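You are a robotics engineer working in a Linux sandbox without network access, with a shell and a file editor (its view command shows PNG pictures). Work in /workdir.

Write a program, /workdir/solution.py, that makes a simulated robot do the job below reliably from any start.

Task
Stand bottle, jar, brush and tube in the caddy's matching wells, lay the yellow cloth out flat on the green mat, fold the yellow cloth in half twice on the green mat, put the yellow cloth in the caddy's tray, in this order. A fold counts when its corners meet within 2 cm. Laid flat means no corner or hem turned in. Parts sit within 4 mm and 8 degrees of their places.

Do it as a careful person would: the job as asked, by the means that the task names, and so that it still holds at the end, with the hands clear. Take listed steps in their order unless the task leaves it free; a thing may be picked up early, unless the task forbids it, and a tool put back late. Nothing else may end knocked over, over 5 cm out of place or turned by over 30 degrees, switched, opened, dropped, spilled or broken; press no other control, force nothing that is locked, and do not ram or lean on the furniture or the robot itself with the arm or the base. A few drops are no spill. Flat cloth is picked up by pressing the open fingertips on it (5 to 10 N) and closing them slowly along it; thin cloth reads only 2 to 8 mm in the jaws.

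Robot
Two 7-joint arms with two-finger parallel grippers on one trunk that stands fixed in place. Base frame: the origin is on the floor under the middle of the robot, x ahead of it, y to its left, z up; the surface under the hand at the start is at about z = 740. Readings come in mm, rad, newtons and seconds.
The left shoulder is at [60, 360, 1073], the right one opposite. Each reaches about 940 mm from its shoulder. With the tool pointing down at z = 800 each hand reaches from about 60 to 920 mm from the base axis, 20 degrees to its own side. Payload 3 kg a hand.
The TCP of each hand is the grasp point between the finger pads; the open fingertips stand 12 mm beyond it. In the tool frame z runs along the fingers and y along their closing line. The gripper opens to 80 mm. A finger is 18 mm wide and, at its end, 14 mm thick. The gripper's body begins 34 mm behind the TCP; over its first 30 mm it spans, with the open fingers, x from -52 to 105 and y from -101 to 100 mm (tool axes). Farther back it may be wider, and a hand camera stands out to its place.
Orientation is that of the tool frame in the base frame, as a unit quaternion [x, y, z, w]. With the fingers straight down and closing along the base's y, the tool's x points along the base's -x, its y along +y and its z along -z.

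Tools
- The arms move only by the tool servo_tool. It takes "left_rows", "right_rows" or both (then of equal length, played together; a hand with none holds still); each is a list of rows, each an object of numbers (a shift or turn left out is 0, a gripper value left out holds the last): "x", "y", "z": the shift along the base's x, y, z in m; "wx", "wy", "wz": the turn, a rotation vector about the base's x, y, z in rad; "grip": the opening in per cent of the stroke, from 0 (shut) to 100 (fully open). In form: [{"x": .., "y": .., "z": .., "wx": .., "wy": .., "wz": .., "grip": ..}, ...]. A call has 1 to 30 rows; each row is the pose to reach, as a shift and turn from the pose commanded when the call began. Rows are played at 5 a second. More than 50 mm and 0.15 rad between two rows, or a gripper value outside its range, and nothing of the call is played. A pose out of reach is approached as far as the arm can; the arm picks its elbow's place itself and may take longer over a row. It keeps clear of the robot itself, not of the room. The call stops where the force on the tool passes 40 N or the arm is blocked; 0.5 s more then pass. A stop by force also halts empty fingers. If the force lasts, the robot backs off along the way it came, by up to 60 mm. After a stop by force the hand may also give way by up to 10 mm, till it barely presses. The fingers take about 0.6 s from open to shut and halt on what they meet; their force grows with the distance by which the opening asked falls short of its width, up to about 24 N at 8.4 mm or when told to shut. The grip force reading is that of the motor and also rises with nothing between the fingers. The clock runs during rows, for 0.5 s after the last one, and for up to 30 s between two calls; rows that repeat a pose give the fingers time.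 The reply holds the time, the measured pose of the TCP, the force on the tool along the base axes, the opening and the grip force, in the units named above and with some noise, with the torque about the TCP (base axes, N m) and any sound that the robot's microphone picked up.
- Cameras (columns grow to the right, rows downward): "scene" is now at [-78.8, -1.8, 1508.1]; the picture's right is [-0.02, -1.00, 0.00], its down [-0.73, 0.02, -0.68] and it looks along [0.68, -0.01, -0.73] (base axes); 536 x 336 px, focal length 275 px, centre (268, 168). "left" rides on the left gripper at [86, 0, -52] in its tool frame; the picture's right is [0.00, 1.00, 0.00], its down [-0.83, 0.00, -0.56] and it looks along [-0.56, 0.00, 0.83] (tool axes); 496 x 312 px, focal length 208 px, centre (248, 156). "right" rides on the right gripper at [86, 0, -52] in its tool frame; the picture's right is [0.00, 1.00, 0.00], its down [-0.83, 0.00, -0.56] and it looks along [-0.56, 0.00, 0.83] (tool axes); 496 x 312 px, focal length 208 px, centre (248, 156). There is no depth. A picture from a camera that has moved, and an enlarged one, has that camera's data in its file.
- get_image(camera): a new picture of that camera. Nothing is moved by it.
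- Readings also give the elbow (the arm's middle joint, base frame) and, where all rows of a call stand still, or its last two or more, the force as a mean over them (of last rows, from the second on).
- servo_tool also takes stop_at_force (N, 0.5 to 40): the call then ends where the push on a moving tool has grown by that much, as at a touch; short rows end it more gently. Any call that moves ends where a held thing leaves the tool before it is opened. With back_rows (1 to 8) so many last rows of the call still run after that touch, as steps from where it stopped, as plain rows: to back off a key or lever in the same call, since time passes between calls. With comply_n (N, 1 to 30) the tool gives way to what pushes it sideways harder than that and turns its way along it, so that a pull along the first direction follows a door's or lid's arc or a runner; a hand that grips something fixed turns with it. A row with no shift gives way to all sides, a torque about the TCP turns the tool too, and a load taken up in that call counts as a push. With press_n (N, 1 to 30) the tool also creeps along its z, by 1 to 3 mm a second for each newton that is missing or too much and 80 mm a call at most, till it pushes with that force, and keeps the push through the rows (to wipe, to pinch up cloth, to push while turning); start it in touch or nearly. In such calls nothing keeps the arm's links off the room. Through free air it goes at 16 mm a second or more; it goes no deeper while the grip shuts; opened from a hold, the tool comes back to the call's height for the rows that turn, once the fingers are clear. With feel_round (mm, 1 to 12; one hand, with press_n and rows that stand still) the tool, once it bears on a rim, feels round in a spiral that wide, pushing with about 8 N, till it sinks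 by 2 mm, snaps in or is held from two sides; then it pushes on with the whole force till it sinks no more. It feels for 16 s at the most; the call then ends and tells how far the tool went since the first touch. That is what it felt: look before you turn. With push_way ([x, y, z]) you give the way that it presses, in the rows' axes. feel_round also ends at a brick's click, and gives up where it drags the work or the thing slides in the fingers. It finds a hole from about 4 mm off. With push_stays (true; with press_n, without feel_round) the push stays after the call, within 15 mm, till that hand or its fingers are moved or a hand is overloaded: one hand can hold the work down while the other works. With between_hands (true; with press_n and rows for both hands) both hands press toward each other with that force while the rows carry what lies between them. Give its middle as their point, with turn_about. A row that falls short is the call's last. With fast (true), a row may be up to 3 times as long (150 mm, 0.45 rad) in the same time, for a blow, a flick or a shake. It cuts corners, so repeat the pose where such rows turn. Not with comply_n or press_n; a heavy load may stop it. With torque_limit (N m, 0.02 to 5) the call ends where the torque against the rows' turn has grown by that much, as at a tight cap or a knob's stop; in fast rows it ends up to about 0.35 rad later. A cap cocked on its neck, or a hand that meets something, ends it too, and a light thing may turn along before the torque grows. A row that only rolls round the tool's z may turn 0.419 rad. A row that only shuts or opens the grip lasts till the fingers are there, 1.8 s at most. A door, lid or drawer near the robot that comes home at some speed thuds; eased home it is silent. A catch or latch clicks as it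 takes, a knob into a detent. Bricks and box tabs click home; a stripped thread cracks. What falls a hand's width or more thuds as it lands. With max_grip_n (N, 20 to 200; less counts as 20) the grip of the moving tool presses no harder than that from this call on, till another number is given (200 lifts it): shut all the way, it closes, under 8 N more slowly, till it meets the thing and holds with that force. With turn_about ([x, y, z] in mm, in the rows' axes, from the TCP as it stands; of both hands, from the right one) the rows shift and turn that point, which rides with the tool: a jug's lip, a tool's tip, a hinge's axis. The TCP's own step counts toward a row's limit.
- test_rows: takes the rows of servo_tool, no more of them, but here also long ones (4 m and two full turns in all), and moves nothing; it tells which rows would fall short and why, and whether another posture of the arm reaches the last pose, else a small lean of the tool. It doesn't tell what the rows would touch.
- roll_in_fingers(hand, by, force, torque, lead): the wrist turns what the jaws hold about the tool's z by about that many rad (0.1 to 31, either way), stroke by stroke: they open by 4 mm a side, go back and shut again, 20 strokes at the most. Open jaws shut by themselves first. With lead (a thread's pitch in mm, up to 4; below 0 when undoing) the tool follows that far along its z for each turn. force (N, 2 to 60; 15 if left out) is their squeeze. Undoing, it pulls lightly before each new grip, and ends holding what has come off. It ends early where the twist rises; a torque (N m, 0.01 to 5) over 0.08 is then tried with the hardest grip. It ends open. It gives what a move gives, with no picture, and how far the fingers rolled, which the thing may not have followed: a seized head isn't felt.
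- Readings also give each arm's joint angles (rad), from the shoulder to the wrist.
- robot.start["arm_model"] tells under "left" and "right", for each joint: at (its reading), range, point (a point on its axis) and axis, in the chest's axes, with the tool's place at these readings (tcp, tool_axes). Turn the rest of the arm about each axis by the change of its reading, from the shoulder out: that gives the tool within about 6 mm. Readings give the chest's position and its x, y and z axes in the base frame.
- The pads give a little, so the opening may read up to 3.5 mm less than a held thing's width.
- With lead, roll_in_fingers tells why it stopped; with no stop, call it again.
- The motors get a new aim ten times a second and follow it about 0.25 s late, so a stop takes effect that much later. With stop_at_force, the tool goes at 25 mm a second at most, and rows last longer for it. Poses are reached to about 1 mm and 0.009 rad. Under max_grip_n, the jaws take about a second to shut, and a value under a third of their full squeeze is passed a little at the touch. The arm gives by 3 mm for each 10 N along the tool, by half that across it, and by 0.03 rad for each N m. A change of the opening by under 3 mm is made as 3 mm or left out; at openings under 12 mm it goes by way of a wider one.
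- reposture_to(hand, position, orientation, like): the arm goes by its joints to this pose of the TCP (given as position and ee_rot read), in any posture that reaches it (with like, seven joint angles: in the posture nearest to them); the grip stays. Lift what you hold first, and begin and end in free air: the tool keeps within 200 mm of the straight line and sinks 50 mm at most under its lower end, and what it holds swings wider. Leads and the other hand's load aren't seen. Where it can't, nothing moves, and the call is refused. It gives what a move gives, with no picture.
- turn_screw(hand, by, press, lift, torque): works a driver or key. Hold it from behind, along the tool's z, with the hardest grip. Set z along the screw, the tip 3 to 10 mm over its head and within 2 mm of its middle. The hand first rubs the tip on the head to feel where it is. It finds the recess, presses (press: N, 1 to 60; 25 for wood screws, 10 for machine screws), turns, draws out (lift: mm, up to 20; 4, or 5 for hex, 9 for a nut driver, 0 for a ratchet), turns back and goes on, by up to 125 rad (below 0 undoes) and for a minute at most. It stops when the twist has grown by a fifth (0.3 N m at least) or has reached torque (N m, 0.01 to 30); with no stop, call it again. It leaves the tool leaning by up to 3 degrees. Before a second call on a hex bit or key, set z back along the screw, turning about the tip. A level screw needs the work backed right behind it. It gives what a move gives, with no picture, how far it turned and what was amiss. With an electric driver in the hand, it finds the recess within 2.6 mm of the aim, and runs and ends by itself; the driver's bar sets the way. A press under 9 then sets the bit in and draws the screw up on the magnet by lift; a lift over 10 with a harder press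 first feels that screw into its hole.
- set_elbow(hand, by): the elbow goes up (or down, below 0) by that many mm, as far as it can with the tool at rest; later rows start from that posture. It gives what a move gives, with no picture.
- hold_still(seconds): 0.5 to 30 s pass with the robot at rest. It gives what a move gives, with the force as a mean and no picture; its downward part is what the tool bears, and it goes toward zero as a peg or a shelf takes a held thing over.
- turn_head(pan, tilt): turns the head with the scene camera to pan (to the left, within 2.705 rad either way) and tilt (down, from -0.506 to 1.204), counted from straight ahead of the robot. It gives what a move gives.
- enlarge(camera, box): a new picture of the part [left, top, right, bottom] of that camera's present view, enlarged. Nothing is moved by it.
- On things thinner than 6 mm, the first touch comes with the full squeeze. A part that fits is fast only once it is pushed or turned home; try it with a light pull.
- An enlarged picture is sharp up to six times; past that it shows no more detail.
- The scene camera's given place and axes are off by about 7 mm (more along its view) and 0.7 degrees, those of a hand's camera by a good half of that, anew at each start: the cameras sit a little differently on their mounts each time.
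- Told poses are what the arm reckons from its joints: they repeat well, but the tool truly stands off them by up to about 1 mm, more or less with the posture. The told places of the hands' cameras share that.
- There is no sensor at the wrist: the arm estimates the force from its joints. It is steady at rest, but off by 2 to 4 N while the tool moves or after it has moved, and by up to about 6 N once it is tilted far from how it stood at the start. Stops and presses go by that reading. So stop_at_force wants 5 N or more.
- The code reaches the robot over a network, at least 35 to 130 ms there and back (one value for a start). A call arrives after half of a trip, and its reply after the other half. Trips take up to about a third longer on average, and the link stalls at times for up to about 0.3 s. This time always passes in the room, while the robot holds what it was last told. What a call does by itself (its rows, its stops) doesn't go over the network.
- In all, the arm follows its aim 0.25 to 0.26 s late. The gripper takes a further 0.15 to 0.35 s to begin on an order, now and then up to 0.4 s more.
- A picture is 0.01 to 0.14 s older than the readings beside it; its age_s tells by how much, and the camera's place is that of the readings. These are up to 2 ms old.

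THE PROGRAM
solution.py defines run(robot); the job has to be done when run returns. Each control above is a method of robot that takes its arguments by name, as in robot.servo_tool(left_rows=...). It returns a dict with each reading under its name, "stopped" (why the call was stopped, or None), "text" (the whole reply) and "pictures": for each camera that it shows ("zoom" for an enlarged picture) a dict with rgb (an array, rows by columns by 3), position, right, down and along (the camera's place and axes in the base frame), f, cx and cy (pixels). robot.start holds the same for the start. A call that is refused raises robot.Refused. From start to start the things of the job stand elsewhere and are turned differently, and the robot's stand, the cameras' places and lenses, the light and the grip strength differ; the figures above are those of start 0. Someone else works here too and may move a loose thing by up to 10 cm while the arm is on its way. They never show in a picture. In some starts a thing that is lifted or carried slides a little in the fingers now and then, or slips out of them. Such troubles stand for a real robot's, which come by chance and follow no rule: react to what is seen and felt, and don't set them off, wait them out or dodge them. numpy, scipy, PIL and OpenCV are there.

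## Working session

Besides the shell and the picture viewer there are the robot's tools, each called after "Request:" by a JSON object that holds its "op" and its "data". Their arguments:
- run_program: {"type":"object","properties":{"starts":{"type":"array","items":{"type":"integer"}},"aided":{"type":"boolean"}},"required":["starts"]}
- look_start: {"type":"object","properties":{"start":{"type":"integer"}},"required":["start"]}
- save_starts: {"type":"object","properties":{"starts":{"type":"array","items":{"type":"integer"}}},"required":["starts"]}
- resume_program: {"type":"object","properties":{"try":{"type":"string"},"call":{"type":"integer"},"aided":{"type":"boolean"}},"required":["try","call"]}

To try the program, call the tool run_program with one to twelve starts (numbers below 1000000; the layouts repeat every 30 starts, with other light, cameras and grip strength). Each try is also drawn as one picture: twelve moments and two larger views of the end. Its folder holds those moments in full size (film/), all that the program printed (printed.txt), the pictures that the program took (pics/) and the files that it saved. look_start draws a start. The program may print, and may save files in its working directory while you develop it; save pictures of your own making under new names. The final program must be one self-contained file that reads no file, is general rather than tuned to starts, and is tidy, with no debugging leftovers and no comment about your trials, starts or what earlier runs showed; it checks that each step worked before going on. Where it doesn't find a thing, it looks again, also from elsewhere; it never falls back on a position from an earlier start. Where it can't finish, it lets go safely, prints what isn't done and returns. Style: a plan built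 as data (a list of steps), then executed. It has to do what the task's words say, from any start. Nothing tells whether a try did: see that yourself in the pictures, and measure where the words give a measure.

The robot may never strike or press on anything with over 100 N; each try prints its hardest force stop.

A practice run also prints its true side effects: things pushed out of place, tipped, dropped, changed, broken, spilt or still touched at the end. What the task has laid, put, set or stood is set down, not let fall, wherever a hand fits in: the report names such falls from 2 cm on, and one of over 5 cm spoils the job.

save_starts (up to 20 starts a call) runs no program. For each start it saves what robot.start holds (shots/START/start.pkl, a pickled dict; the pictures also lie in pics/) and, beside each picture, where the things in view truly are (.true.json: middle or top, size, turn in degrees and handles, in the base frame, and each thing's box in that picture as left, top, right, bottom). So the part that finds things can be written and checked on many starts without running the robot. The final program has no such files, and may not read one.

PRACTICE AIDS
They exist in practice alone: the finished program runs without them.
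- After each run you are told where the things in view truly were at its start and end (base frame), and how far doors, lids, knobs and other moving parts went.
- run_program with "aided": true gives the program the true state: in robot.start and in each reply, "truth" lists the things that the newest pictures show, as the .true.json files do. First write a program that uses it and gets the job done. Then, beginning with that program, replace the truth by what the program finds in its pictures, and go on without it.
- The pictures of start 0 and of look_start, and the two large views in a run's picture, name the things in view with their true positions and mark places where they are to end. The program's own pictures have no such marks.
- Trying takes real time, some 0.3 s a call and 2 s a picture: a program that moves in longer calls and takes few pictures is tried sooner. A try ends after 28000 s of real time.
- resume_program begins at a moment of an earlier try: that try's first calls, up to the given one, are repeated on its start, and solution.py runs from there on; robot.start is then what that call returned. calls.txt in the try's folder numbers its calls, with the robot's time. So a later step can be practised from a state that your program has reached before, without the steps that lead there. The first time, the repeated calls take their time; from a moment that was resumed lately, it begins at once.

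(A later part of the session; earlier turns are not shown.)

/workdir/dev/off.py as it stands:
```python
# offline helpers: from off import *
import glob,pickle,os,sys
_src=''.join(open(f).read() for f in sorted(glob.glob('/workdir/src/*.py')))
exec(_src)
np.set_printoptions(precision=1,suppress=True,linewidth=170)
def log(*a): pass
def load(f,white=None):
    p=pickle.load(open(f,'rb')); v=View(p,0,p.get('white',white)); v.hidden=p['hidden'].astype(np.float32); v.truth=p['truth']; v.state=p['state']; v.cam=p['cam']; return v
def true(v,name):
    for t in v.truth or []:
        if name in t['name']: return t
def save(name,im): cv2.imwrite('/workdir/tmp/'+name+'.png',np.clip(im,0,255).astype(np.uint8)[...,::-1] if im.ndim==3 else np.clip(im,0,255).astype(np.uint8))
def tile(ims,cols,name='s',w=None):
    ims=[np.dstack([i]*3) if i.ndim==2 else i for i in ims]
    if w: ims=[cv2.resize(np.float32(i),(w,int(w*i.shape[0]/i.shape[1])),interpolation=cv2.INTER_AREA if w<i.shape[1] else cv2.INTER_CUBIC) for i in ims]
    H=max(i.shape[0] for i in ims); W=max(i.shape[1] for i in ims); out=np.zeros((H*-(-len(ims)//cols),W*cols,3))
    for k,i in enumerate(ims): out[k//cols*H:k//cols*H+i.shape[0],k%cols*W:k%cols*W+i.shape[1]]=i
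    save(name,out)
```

```bash
cd /workdir && cat src/30_items.py
```

```text
# ---------------------------------------------------------------- the workplace

OVER_ALL = 130.0


def hand_points(p, opening):
    """Points on the gripper's body, camera and fingers in a pose."""
    bar = [(x, y) for x in np.linspace(-32, 32, 6) for y in np.linspace(-101, 101, 15)]
    stalk = [(x, y) for x in np.linspace(-52, 105, 13) for y in np.linspace(-22, 22, 4)]
    body = [(x, y, z) for x, y in bar + stalk for z in (-34, -49, -64, -85)]
    fingers = [(x, side * (opening / 2 + y), z) for x in (-9, -3, 3, 9) for side in (-1, 1)
               for y, z in (*((y, FINGERTIP) for y in np.linspace(0, 14, 5)), (17, -10), (24, -30))]
    return p[:3] + rotation(p).apply(body), p[:3] + rotation(p).apply(fingers)


def clearance(points, bodies):
    return min((body.distance(points) for body in bodies), default=np.inf)


def arm_balls(hand, p):
    """Balls, as middles and radii, that fill the gripper, the wrist and the forearm's end in a pose."""
    wrist = p[:3] - np.outer([110, 160, 210, 260], rotation(p).apply(UP))
    forearm = wrist[2] - np.outer([-35, 88, 170], towards(bearing(hand, p))) + np.outer([0, 0, 40], UP)
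    gripper = np.vstack(hand_points(p, STROKE))
    return np.vstack([wrist, forearm, gripper]), np.r_[[58] * 5, [85] * 2, [4] * len(gripper)]


def gap_between(poses):
    (lefts, left_radii), (rights, right_radii) = (arm_balls(hand, poses[hand]) for hand in HANDS)
    return (np.linalg.norm(lefts[:, None] - rights, axis=2) - left_radii[:, None] - right_radii).min()


def parting(p, other):
    """The shift that gives a hand room from the other one, where that is close."""
    return np.clip(240 - apart(p, other), 0, 60) * unit(level(p[:3] - other[:3], 0))


class Bench:
    """The robot at its table, with what it has last seen there."""

    def __init__(self, robot):
        self.arms = Arms(robot)
        self.cameras = Cameras(self.arms)
        self.mat = self.mat_half = self.caddy = None
        self.bodies = {}

    def park(self, *hands):
        """Takes the open hands aside; one by one where they cannot go together."""
        for group in (hands, *zip(hands), *zip(hands)):
            with suppress(Setback):
                self._withdraw([hand for hand in group if not self._is_parked(hand)])
        for hand in hands:
            if self.arms.height(hand) > 100 and (self.arms.is_twisted(hand) or not self._is_parked(hand)):
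                self.arms.reposture(hand, pose(PARKING[hand], 0.0))
        if not all(map(self._is_parked, hands)):
            raise Setback("an arm cannot be taken aside")

    def _is_parked(self, hand):
        return np.linalg.norm(self.arms.position(hand) - PARKING[hand]) < 20

    def _withdraw(self, hands):
        paths = {}
        for hand in hands:
            start = self.arms.pose(hand)
            parted = shifted(start, parting(start, self.arms.position(OTHER[hand])) + max(TABLE + 70 - start[2], 0) * UP)
            raised = shifted(parted, max(TABLE + 150 - parted[2], 0) * UP)
            paths[hand] = [reaching(hand, parted), reaching(hand, raised), pose(PARKING[hand], 0.0)]
        if paths:
            self.arms.move(paths, opening=dict.fromkeys(paths, STROKE))

    def travel(self, targets, openings=None):
        """Takes empty hands to their poses, over all that stands on the table."""
        paths = {}
        for hand, target in targets.items():
            start, end = self.arms.pose(hand), target.copy()
            if apart(start, end) > 60 or abs(start[5] - end[5]) > 0.5:
                end = shifted(end, parting(end, targets[OTHER[hand]])) if OTHER[hand] in targets else end
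                start[2], end[2] = max(start[2], TABLE + OVER_ALL), max(end[2], TABLE + OVER_ALL)
            else:
                start[2] = max(start[2], min(end[2], TABLE + 60))
            paths[hand] = [start, end, target]
        self.arms.move(paths, opening=openings or dict.fromkeys(targets, STROKE), dwell=1)

    def from_rims(self, points):
        """How far each point is from the tray's walls and the row of wells, as seen from above."""
        outside = (np.abs(self.caddy.local(points) - CADDY_MIDDLE) - CADDY_HALF).max(-1)
        return np.maximum(outside, TRAY_HALF - 3 - np.abs(self.caddy.local(points)).max(-1))

    def ground(self, points):
        """The height of the caddy's floor or of the table under each point."""
        return np.where((np.abs(self.caddy.local(points) - CADDY_MIDDLE) < CADDY_HALF).all(-1), FLOOR, 0.0)

    def is_over_mat(self, points, margin=0.0):
        return bool((np.abs(self.mat.local(points)) < self.mat_half + margin).all())

    def others(self, item=None):
        return [body for body in self.bodies.values() if body.item is not item]

    def room(self, points, item=None):
        """How far the points keep from the caddy's rims and from the items but one."""
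        over_rims = np.maximum(self.from_rims(points), points[..., 2] - TABLE - RIM)
        return min(clearance(points, self.others(item)), over_rims.min())

    def look_round(self):
        """Finds the mat and the caddy, first from the head and then from the hands."""
        self.park(*HANDS)
        for pan in (None, -0.4, 0.4, 0.0):
            if pan is not None:
                self.arms.robot.turn_head(pan=pan, tilt=0.8)
            scene = self.cameras.look("scene")
            try:
                self.mat, self.mat_half = find_mat(scene)
                break
            except Setback:
                continue
        else:
            raise Setback("the green mat is not in sight")
        self._calibrate(RIGHT, self.mat.at(-50, -150, 360), self.mat.angle + np.pi / 2)
        self.survey_mat()
        self.park(RIGHT)
        near = spot_caddy(scene, self.mat.origin)
        self._calibrate(LEFT, level(near, TABLE + 270) - 50 * self.mat.u, self.mat.angle)
        self.caddy = find_caddy(self.cameras.look(LEFT), near)

    def _calibrate(self, hand, point, yaw):
        for turn in (0.0, 0.6, -0.6, 1.2):
            self.travel({hand: pose(point, yaw + turn)})
            try:
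                return self.cameras.calibrate(hand)
            except Setback:
                continue
        raise Setback(f"the {hand} camera does not show the finger pads clearly")

    def survey_mat(self):
        self.travel({RIGHT: pose(self.mat.at(-50, -150, 360), self.mat.angle + np.pi / 2)})
        self.mat, self.mat_half = find_mat(self.cameras.look(RIGHT))
        log("mat", self.mat.origin, np.degrees(self.mat.angle), self.mat_half)  #D

    def views_of(self, place, height):
        """Pictures of a place from three sides."""
        yaws, views = bearing(LEFT, place) + np.array([1.1, -0.3, -1.7]), []
        for yaw in yaws if self.arms.yaw[LEFT] > yaws[1] else yaws[::-1]:
            self.travel({LEFT: reaching(LEFT, pose(level(place, TABLE + height) - (0.5 * height - 60) * towards(yaw), yaw))})
            self.arms.unwind(LEFT)
            views.append(self.cameras.look(LEFT))
        return views

    def survey_caddy(self):
        """Finds the caddy and the items anew; looks around for what shows badly, and closely at what has strayed."""
        self.bodies, sightings, doubtful = {}, [], ITEMS
        for place in ((0, 45), (0, 300), (220, 120), (-100, 200)):
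            views = self.views_of(self.caddy.at(*place), 240)
            if not sightings:
                self.caddy = find_caddy(views[1], self.caddy.origin)
            sightings += [self._sight(item, views, self.caddy.at(*place), 300) for item in doubtful]
            best = {body.item: body for body in sorted(sightings, key=lambda body: body.score)}
            doubtful = [item for item in ITEMS if best[item].score < GOOD_SCORE]
            if not doubtful:
                break
        for item, body in best.items():
            if not body.stands or apart(body.foot, self.caddy.origin) > 220:
                best[item] = self._sight(item, self.views_of(body.middle, 170), body.middle, 120)
            if best[item].score < LEAST_SCORE:
                raise Setback(f"the {item.name} is not in sight")
        self.bodies = best

    def _sight(self, item, views, near, half):
        well = self.caddy.at(*item.well, FLOOR)
        return Body(item, well, UP) if Finder(item.top, views).fills(well) else Finder(item, views).anywhere(near, half)


# ---------------------------------------------------------------- standing the items in their wells

OVER_RIMS = RIM + 15.0
MOST_ROLLS = 4
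FREE_TABLE = ((0, 330), (-80, 330), (-80, 390), (0, 390), (110, 300))


class Stowing:
    """Moves the items into their wells, with the left hand. What has fallen over is first stood up on the table."""

    def __init__(self, bench):
        self.bench, self.arms, self.cameras = bench, bench.arms, bench.cameras
        self.held_width = None
        self.rolls = 0

    def is_stowed(self, item):
        body = self.bench.bodies.get(item)
        return body is not None and body.stands and apart(body.foot, self.bench.caddy.at(*item.well)) < 12

    def check(self, last):
        self.bench.survey_caddy()
        for item in ITEMS[:ITEMS.index(last) + 1]:
            if not self.is_stowed(item):
                raise Setback(f"the {item.name} does not stand in its well")

    def restore(self):
        """Sees to the first item that has left its well, if there is one."""
        self.bench.survey_caddy()
        for item in ITEMS:
            if not self.is_stowed(item):
                return self.stand(item)

    def stand(self, item):
        """Does what brings the item nearer to its well, from how all items stand or lie."""
        if not self.bench.bodies:
            self.bench.survey_caddy()
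        fallen = [body for body in self.bench.others() if not body.stands]
        try:
            if fallen:
                self._get_out(max(fallen, key=lambda body: body.middle[2]))
            elif not self.is_stowed(item):
                self._stow(item)
        except Exception:
            if self.arms.holds(LEFT):
                self._lower(shifted(self.arms.pose(LEFT), (14 - self.arms.height(LEFT)) * UP))
            raise
        finally:
            self._release()
        if self.arms.is_twisted(LEFT):
            self.bench.park(LEFT)

    def _stow(self, item):
        bench, foot = self.bench, self.bench.bodies[item].foot
        attitude = self._attitude(item, foot)
        if attitude is None:
            return self._get_out(bench.bodies[item])
        bench.travel({LEFT: pose(bench.caddy.at(*item.well, OVER_ALL), attitude[-1])})
        well = find_well(self.cameras.look(LEFT), item, bench.caddy, bench.others())
        bench.travel({LEFT: pose(level(foot, TABLE + OVER_ALL), attitude[-1])})
        body = Finder(item, [self.cameras.look(LEFT)]).standing(level(foot, TABLE + bench.ground(foot)))
        if body.score < LEAST_SCORE or apart(body.foot, foot) > 9:
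            raise Setback(f"the {item.name} is no longer where it stood")
        start, end = (np.r_[place + item.grip_height * UP, attitude] for place in (body.foot, well))
        self._pick(item, start)
        self._carry(body, start, end)
        self._lower(shifted(end, -2 * UP))
        log(" down", item.name, self.arms.position(LEFT) - end[:3], self.arms.force(LEFT))  #D
        self._check_hold(item)
        if self.arms.position(LEFT)[2] > end[2] + 0.7 * (RIM - FLOOR):
            self._carry(Body(item, well, UP), self.arms.pose(LEFT), start)
            raise Setback(f"the {item.name} met the rim of its well")

    def _attitude(self, item, foot):
        """The turn and lean of the hand that keep it clear of the other items, at both ends of the way; or None."""
        caddy, ranked = self.bench.caddy, []
        places = [place + item.grip_height * UP for place in (foot, caddy.at(*item.well, FLOOR))]
        for yaw in set(yaw_choices(LEFT, places[0], caddy.angle, np.pi / 12)) & set(yaw_choices(LEFT, places[1], caddy.angle, np.pi / 12)):
            for lean in (0.0, 0.26, -0.26, 0.45, -0.45):
                grips = [pose(place, yaw, lean, yaw) for place in places]
                if all(within_reach(LEFT, p) for p in grips):
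                    room = min(self._room(p, Body(item, p[:3] - item.grip_height * UP, UP)) for p in grips)
                    ranked.append((room > 2, min(room, 10) - 10 * abs(lean) - 0.7 * abs(yaw - caddy.angle), grips[0][3:]))
        fits, _, attitude = max(ranked, key=lambda entry: entry[:2], default=(False, 0, None))
        log("attitude", item.name, fits, _, attitude)  #D
        return attitude if fits else None

    def _room(self, p, body):
        """How far the open hand in this pose about the body keeps from all that it must not touch."""
        gripper, fingers = hand_points(p, self._opening(body.item))
        points = np.vstack([gripper, fingers])
        over_ground = points[:, 2] - TABLE - self.bench.ground(points)
        return min(self.bench.room(points, body.item), body.distance(gripper) + 4,
                   over_ground[:len(gripper)].min(), 3 * over_ground.min())

    def _get_out(self, body):
        """Takes a body to the free table. Where the hand lacks room, rolls it clear or takes a neighbour away."""
        if self._set_aside(body):
            self.rolls = 0
        elif not body.stands and self.rolls < MOST_ROLLS and self._roll_clear(body):
            self.rolls += 1
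        else:
            self.rolls = 0
            loose = [other for other in self.bench.others(body.item)
                     if not self.is_stowed(other.item) and apart(other.middle, body.middle) < 140]
            if not any(map(self._set_aside, sorted(loose, key=lambda other: apart(other.middle, body.middle)))):
                raise Setback(f"there is no room to grip the {body.item.name}")

    def _set_aside(self, body):
        """Stands the body on the free table, or lays it there ready for that. Tells whether there was a way to."""
        item = body.item
        spots = [self.bench.caddy.at(*place) for place in (FREE_TABLE[::-1] if body.stands else FREE_TABLE)]
        spot = max(spots, key=lambda spot: min(clearance(spot, self.bench.others(item)), 150))
        _, start, end = max(self._handlings(body, spot), key=lambda choice: choice[0], default=(0, None, None))
        if start is None:
            return False
        log("ACT raise", item.name, _, start, end, round(np.degrees(body.carried(start, end).tilt)))  #D
        self.bench.travel({LEFT: np.r_[level(start, TABLE + OVER_ALL), start[3:]]})
        self._pick(item, start)
        self._carry(body, start, end)
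        above = level(end, max(TABLE + 75, self.arms.position(LEFT)[2]))
        turned_round = pose(above, end[5], start[3:5] @ towards(start[5])[:2], end[5])
        self.arms.move({LEFT: [np.r_[above, start[3:]], turned_round, np.r_[above, end[3:]], shifted(end, 12 * UP)]}, step=20)
        self._lower(shifted(end, -7 * UP))
        return True

    def _handlings(self, body, spot):
        """Ranked pairs of poses: one that grips the body across its axis, and one that stands or lays it on the spot."""
        item, course = body.item, heading(body.axis)
        is_upright = body.tilt < 0.1
        yaws = yaw_choices(LEFT, body.middle, course, np.pi / 6 if is_upright else np.pi)
        heights = (item.grip_height,) if is_upright else item.side_grips
        for yaw, lean, height, short in product(yaws, np.linspace(-0.56, 0.56, 17), heights, (0, 4, 7)):
            start = pose(body.at(height), yaw, lean, yaw)
            start[:3] -= short * rotation(start).apply(UP)
            room = self._room(start, body) if within_reach(LEFT, start) else 0
            if room < 2.5:
                continue
            tilt = body.tilt * np.cos(yaw - course)
            for kept, merit in (*((np.clip(tilt, -share * item.sway, share * item.sway), 12 - 3 * share) for share in (0, 0.5, 1)),
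                                (np.copysign(np.pi / 2, tilt), 0)):
                end_lean = lean + tilt - kept
                end_yaw = bearing(LEFT, spot) + (1.45 if merit else 0.4 - np.pi * (tilt > 0))
                end = pose(spot, end_yaw, end_lean, end_yaw)
                end[2] -= body.carried(start, end).bottom
                end_room = self._room(end, body.carried(start, end)) if abs(end_lean) < 1.35 and within_reach(LEFT, end) else 0
                if end_room > 4:
                    yield merit + min(room, 7) + min(end_room, 12) / 2 - short / 2 - 2 * abs(lean), start, end

    def _roll_clear(self, body):
        """Rolls a lying item under the shut fingertips, away from what it lies against. Tells whether it could."""
        ranked = []
        for sign, turn, height in product((1, -1), (0, 0.5, 1, 1.5), body.item.side_grips[:2]):
            way = sign * towards(heading(body.axis) + np.pi / 2)
            top = body.at(height) + (body.item.radius + FINGERTIP) * UP - 6 * way
            for yaw in yaw_choices(LEFT, top, heading(body.axis) + turn * np.pi):
                start = pose(top, yaw)
                hand = np.vstack([part for t in (0, 20, 40) for part in hand_points(shifted(start, t * way), 0)])
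                if within_reach(LEFT, start) and self.bench.room(hand, body.item) > 1.5:
                    ahead = np.linspace(body.foot, body.at(body.item.height), 6) + (body.item.radius + 12) * way
                    ranked.append((self.bench.room(ahead * [1, 1, 0] + (TABLE + 10) * UP, body.item) - 3 * (turn % 1), start, way))
        if not ranked:
            return False
        _, start, way = max(ranked, key=lambda entry: entry[0])
        log("ACT roll", body.item.name, _, start, way)  #D
        self.bench.travel({LEFT: np.r_[level(start, TABLE + OVER_ALL), start[3:]]}, {LEFT: 0})
        self.arms.move({LEFT: shifted(start, 12 * UP)}, step=20)
        self._lower(shifted(start, -5 * UP))
        self.arms.shift([LEFT], 38 * way, step=4, press_n=6, may_stop=True)
        return True

    @staticmethod
    def _opening(item):
        return 2 * item.radius + 15

    def _pick(self, item, grip):
        self.arms.move({LEFT: [np.r_[level(grip, TABLE + OVER_ALL), grip[3:]], np.r_[level(grip, TABLE + 115), grip[3:]]]},
                       opening={LEFT: self._opening(item)}, dwell=2)
        self.arms.move({LEFT: grip}, step=5, stop_at_force=8, may_stop=True)
        if np.linalg.norm(self.arms.position(LEFT) - grip[:3]) > 5:
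            raise Setback(f"the hand met something on its way to the {item.name}")
        self.arms.jaws({LEFT: [0, 0]})
        log(" grip", self.arms.width(LEFT), self.arms.squeeze(LEFT))  #D
        self.held_width = self.arms.width(LEFT)
        if not -6 < self.held_width - 2 * item.radius < 3:
            raise Setback(f"the jaws did not close on the {item.name}")

    def _check_hold(self, item):
        if abs(self.arms.width(LEFT) - self.held_width) > 2:
            raise Setback(f"the {item.name} slid in the fingers")

    def _carry(self, body, start, end):
        """Takes the held body till the hand is over the end, as low and as straight as the rims and the items allow.

        It feels for its hold before and on a rim, where a body that has slid down would drag the caddy along.
        """
        load = np.vstack([body.outline, *hand_points(start, 2 * body.item.radius)])
        vias = [level(self.bench.caddy.at(u, v), start[2]) for u in range(-90, 91, 30) for v in range(-75, 256, 30)]
        vias = sorted(vias, key=lambda via: apart(start, via) + apart(via, end))[:40]
        for least, via in product((FLOOR + 6, OVER_RIMS, 65, 105), [(start[:3] + end[:3]) / 2, *vias]):
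            track = np.r_[np.linspace(start[:3], via, 15), np.linspace(via, end[:3], 15)[1:]]
            shifts = (track - start[:3]) * [1, 1, 0]
            at_rims = self.bench.from_rims(body.outline + shifts[:, None]).min(1) < 12
            needs = np.maximum(least, OVER_RIMS * at_rims)
            heights = (needs - np.linalg.norm(shifts - shifts[:, None], axis=2)).max(1)
            shifts[:, 2] = np.maximum(heights - body.bottom, 6)
            if clearance(load + shifts[:, None], self.bench.others(body.item)) > 7:
                break
        log(" way", least, self.bench.caddy.local(via), shifts[::4, 2])  #D
        first = np.argmax(at_rims)
        onward = first + np.argmax(np.linalg.norm(track[first:] - track[first], axis=1) > 20)
        for leg in filter(len, np.split(shifts, [first + 1, onward + 1])):
            self.arms.move({LEFT: [shifted(start, shift) for shift in leg]}, step=20, gently=True, dwell=1)
            self._check_hold(body.item)

    def _lower(self, p):
        self.arms.move({LEFT: p}, step=4, stop_at_force=6, may_stop=True)

    def _release(self):
        """Opens the hand, if it holds something, and lifts it clear."""
        if self.arms.holds(LEFT):
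            self.arms.jaws({LEFT: np.minimum(self.arms.width(LEFT) + np.array([5, 10, 15, 15]), STROKE)})
        if self.arms.height(LEFT) < OVER_ALL - 10:
            self.arms.shift([LEFT], (OVER_ALL - self.arms.height(LEFT)) * UP, step=25)
```

```bash
cd /workdir && ls; ls -d tries/051* tries/052* 2>/dev/null; find . -maxdepth 2 -name "05[12]*" ; cat dev/vn.py dev/lay.py
```

```text
__pycache__
dev
pics
runs
shots
solution.py
src
start0
tmp
./runs/052_start4
./runs/051_start4
# dev/vn.py RUN cols width n n ... : plain views with true corners
import sys; sys.path.insert(0,'/workdir/dev')
from off import *
ims=[]
for n in sys.argv[4:]:
    r,n=n.split(':') if ':' in n else ('*',n)
    v=load(glob.glob(f'/workdir/runs/{sys.argv[1]}_start{r}')[0]+'/views/%03d.pkl'%int(n)); t=true(v,'yellow cloth'); im=np.ascontiguousarray(v.rgb.astype(np.uint8))
    if t:
        for p in v.project(np.array(t['own_corners'])): cv2.circle(im,tuple(int(x) for x in np.clip(p,-9,999)),2,(255,0,0),-1)
    cv2.putText(im,f"#{n}",(4,16),0,.5,(255,0,255),2); ims.append(im)
tile(ims,int(sys.argv[2]),w=int(sys.argv[3]))
# dev/lay.py RUN: actions and, per survey, area + corner offsets (^ over, _ under)
import sys,re,glob,ast,numpy as np
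for run in sys.argv[1:2]:
  for d in sorted(glob.glob(f'/workdir/runs/{run}_*'),key=lambda d:int(re.findall(r'start(\d+)',d)[0])):
    if sys.argv[2:] and re.findall(r'start(\d+)',d)[0] not in sys.argv[2:]: continue
    o=[];tc=None;new=False;n=''
    for l in open(d+'/log.txt'):
        w=l.split()
        if l.startswith('ACT'): o.append(w[1].upper() if 'iron' not in l else 'i'+w[1][-1]); new=True
        elif 'TRUE survey' in l: tc=np.array(ast.literal_eval(re.search(r'\[\[.*\]\]',l)[0])); n=w[2]
        elif l.startswith(' shape') and new:
            new=False; a=int(w[-1]); t=f'{n}:{a}'
            if l.startswith(' shape [') and a>480:
                q=np.array(ast.literal_eval(re.search(r'\[\[.*?\]\]',l)[0])); D=np.linalg.norm(tc[:,None,:2]-q[None],axis=2)
                t+=''.join(' %s%s%d'%('abcd'[k],'^' if tc[D[:,k].argmin(),2]>2 else '_',D[:,k].min()) for k in (range(2) if 'FLIP' in [x for x in o if x[0] not in '[i'][-1:] else range(4)) if D[:,k].min()>14)
            o.append('['+t+']')
        elif l.startswith('STOP') and '40 N' in l: o.append('**40N@'+w[1])
        elif l.startswith('SETBACK') and 'check_' not in l: o.append('!'+l.split(' : ')[1][:22].replace(' ','_'))
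        elif l.startswith('DONE') and 'cloth' in l and 'find' not in l: o.append('=%s@%.0f\n    '%({'lay':'FLAT','put':'TRAY'}.get(w[2],'FOLD2' if 'again' in l else 'FOLD1'),float(w[1])))
    print(d.split('start')[-1]+':',' '.join(o))
```

```bash
cd /workdir && cat runs/051_start4/log.txt | grep -v TRUE; echo; cat runs/052_start4/log.txt | grep -v TRUE; ls runs/051_start4/views | wc -l; cat dev/off.py; cat dev/ids.py | cut -c1-300
```

```text
164.7 flat #0 [[-269, -163, 7], [20, -156, 2], [6, 131, 1], [-281, 122, 7]] top 12.0 w 80.0 80.0
 pressed {'left': np.float64(13.899999999999977), 'right': np.float64(14.299999999999955)}
 slid [np.float64(13.7), np.float64(14.1)] [[0.3, 1.1, 6.2], [2.1, 0.8, 6.3]]
175.5 slid #0 [[-291, -228, -6], [-6, -226, -1], [-9, 62, 1], [-298, 61, 7]] top 9.0 w 80.0 80.0
180.7 under #2 [[-290, -228, -6], [-6, -226, -1], [-9, 62, 1], [-298, 61, 7]] top 9.0 w 60.1 60.1
182.3 raised #4 [[-286, -221, 26], [-5, -224, 10], [-9, 62, 1], [-298, 61, 7]] top 26.0 w 60.1 60.1
184.6 shut #6 [[-288, -229, 16], [-5, -226, 12], [-9, 62, 1], [-298, 59, 7]] top 16.0 w 2.1 2.9
188.6 apex #8 [[-291, -180, 158], [-4, -181, 154], [-13, -27, 1], [-298, -34, 7]] top 159.0 w 2.1 2.1
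 held 18.0 14.0 14.0 -16.12
193.3 down #10 [[-298, -47, 29], [-13, -37, 26], [-11, -21, 1], [-300, -27, 6]] top 29.0 w 2.1 2.1
196.0 over #12 [[-298, -23, 6], [-13, -17, 8], [-11, -19, 1], [-301, -22, 5]] top 20.0 w 45.8 46.2
199.2 folded #14 [[-298, -23, 6], [-14, -17, 8], [-11, -18, 1], [-301, -22, 4]] top 20.0 w 45.8 46.2
 pressed {'left': np.float64(14.399999999999977), 'right': np.float64(14.700000000000045)}
 slid [np.float64(14.5), np.float64(14.5)] [[0.8, 0.9, 7.1], [3.0, 0.6, 7.3]]
211.6 turned #16 [[-119, 61, 6], [-117, -227, -7], [-119, -223, -15], [-117, 64, 5]] top 10.0 w 79.8 80.0
218.1 top #17 [[-119, 61, 6], [-117, -227, -7], [-119, -223, -15], [-117, 64, 5]] top 10.0 w 79.8 80.0

211.6 start #0 [[-119, -223, -15], [-117, -227, -7], [-117, 64, 5], [-119, 61, 6]] top 10.0 w 79.8 80.0
218.5 under #2 [[-118, -221, -15], [-117, -226, -7], [-117, 64, 5], [-119, 61, 6]] top 10.0 w 59.8 60.1
220.0 raised #4 [[-120, -225, 12], [-120, -223, 20], [-117, 64, 5], [-119, 61, 6]] top 28.0 w 59.8 60.1
222.3 shut #6 [[-121, -226, 13], [-117, -226, 15], [-121, 63, 5], [-122, 60, 6]] top 17.0 w 3.4 4.0
226.2 apex #8 [[-120, -181, 156], [-117, -180, 155], [-116, -30, 5], [-117, -33, 6]] top 161.0 w 3.4 2.9
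 held 15.5 15.5 -133.23 -12.23
230.7 down #10 [[-120, -43, 32], [-116, -42, 31], [-115, -18, 5], [-118, -18, 6]] top 34.0 w 3.6 3.1
233.4 over #12 [[-115, -22, 10], [-112, -19, 7], [-115, -16, 4], [-118, -16, 5]] top 20.0 w 46.0 46.2
236.5 folded #14 [[-115, -22, 11], [-112, -19, 6], [-116, -16, 4], [-118, -16, 5]] top 16.0 w 46.0 46.2
243.3 top #15 [[-115, -22, 11], [-112, -19, 6], [-116, -16, 4], [-118, -16, 5]] top 16.0 w 79.8 80.0
17
# offline helpers: from off import *
import glob,pickle,os,sys
_src=''.join(open(f).read() for f in sorted(glob.glob('/workdir/src/*.py')))
exec(_src)
np.set_printoptions(precision=1,suppress=True,linewidth=170)
def log(*a): pass
def load(f,white=None):
    p=pickle.load(open(f,'rb')); v=View(p,0,p.get('white',white)); v.hidden=p['hidden'].astype(np.float32); v.truth=p['truth']; v.state=p['state']; v.cam=p['cam']; return v
def true(v,name):
    for t in v.truth or []:
        if name in t['name']: return t
def save(name,im): cv2.imwrite('/workdir/tmp/'+name+'.png',np.clip(im,0,255).astype(np.uint8)[...,::-1] if im.ndim==3 else np.clip(im,0,255).astype(np.uint8))
def tile(ims,cols,name='s',w=None):
    ims=[np.dstack([i]*3) if i.ndim==2 else i for i in ims]
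    if w: ims=[cv2.resize(np.float32(i),(w,int(w*i.shape[0]/i.shape[1])),interpolation=cv2.INTER_AREA if w<i.shape[1] else cv2.INTER_CUBIC) for i in ims]
    H=max(i.shape[0] for i in ims); W=max(i.shape[1] for i in ims); out=np.zeros((H*-(-len(ims)//cols),W*cols,3))
    for k,i in enumerate(ims): out[k//cols*H:k//cols*H+i.shape[0],k%cols*W:k%cols*W+i.shape[1]]=i
    save(name,out)
START_IDS={0: [585.0, 352.9, 978.2], 1: [481.4, 411.8, 1045.0], 2: [598.9, 338.4, 1065.6], 3: [446.6, 369.8, 985.5], 4: [490.5, 294.4, 1006.5], 5: [586.3, 349.4, 1040.2], 6: [480.7, 376.1, 1026.0], 7: [480.0, 356.9, 1032.9], 8: [535.5, 429.5, 1051.9], 9: [604.3, 323.3, 1044.1], 10: [500.8, 327.9, 98
def start_id(robot):
    return min(START_IDS,key=lambda k:np.linalg.norm(np.array(START_IDS[k])-robot.start['left_position']))
```

```bash
cd /workdir && python dev/vn.py 051 4 400 1 2 5 6 7 8 9 10 13 14 15 16
```

```text
(no output)
```

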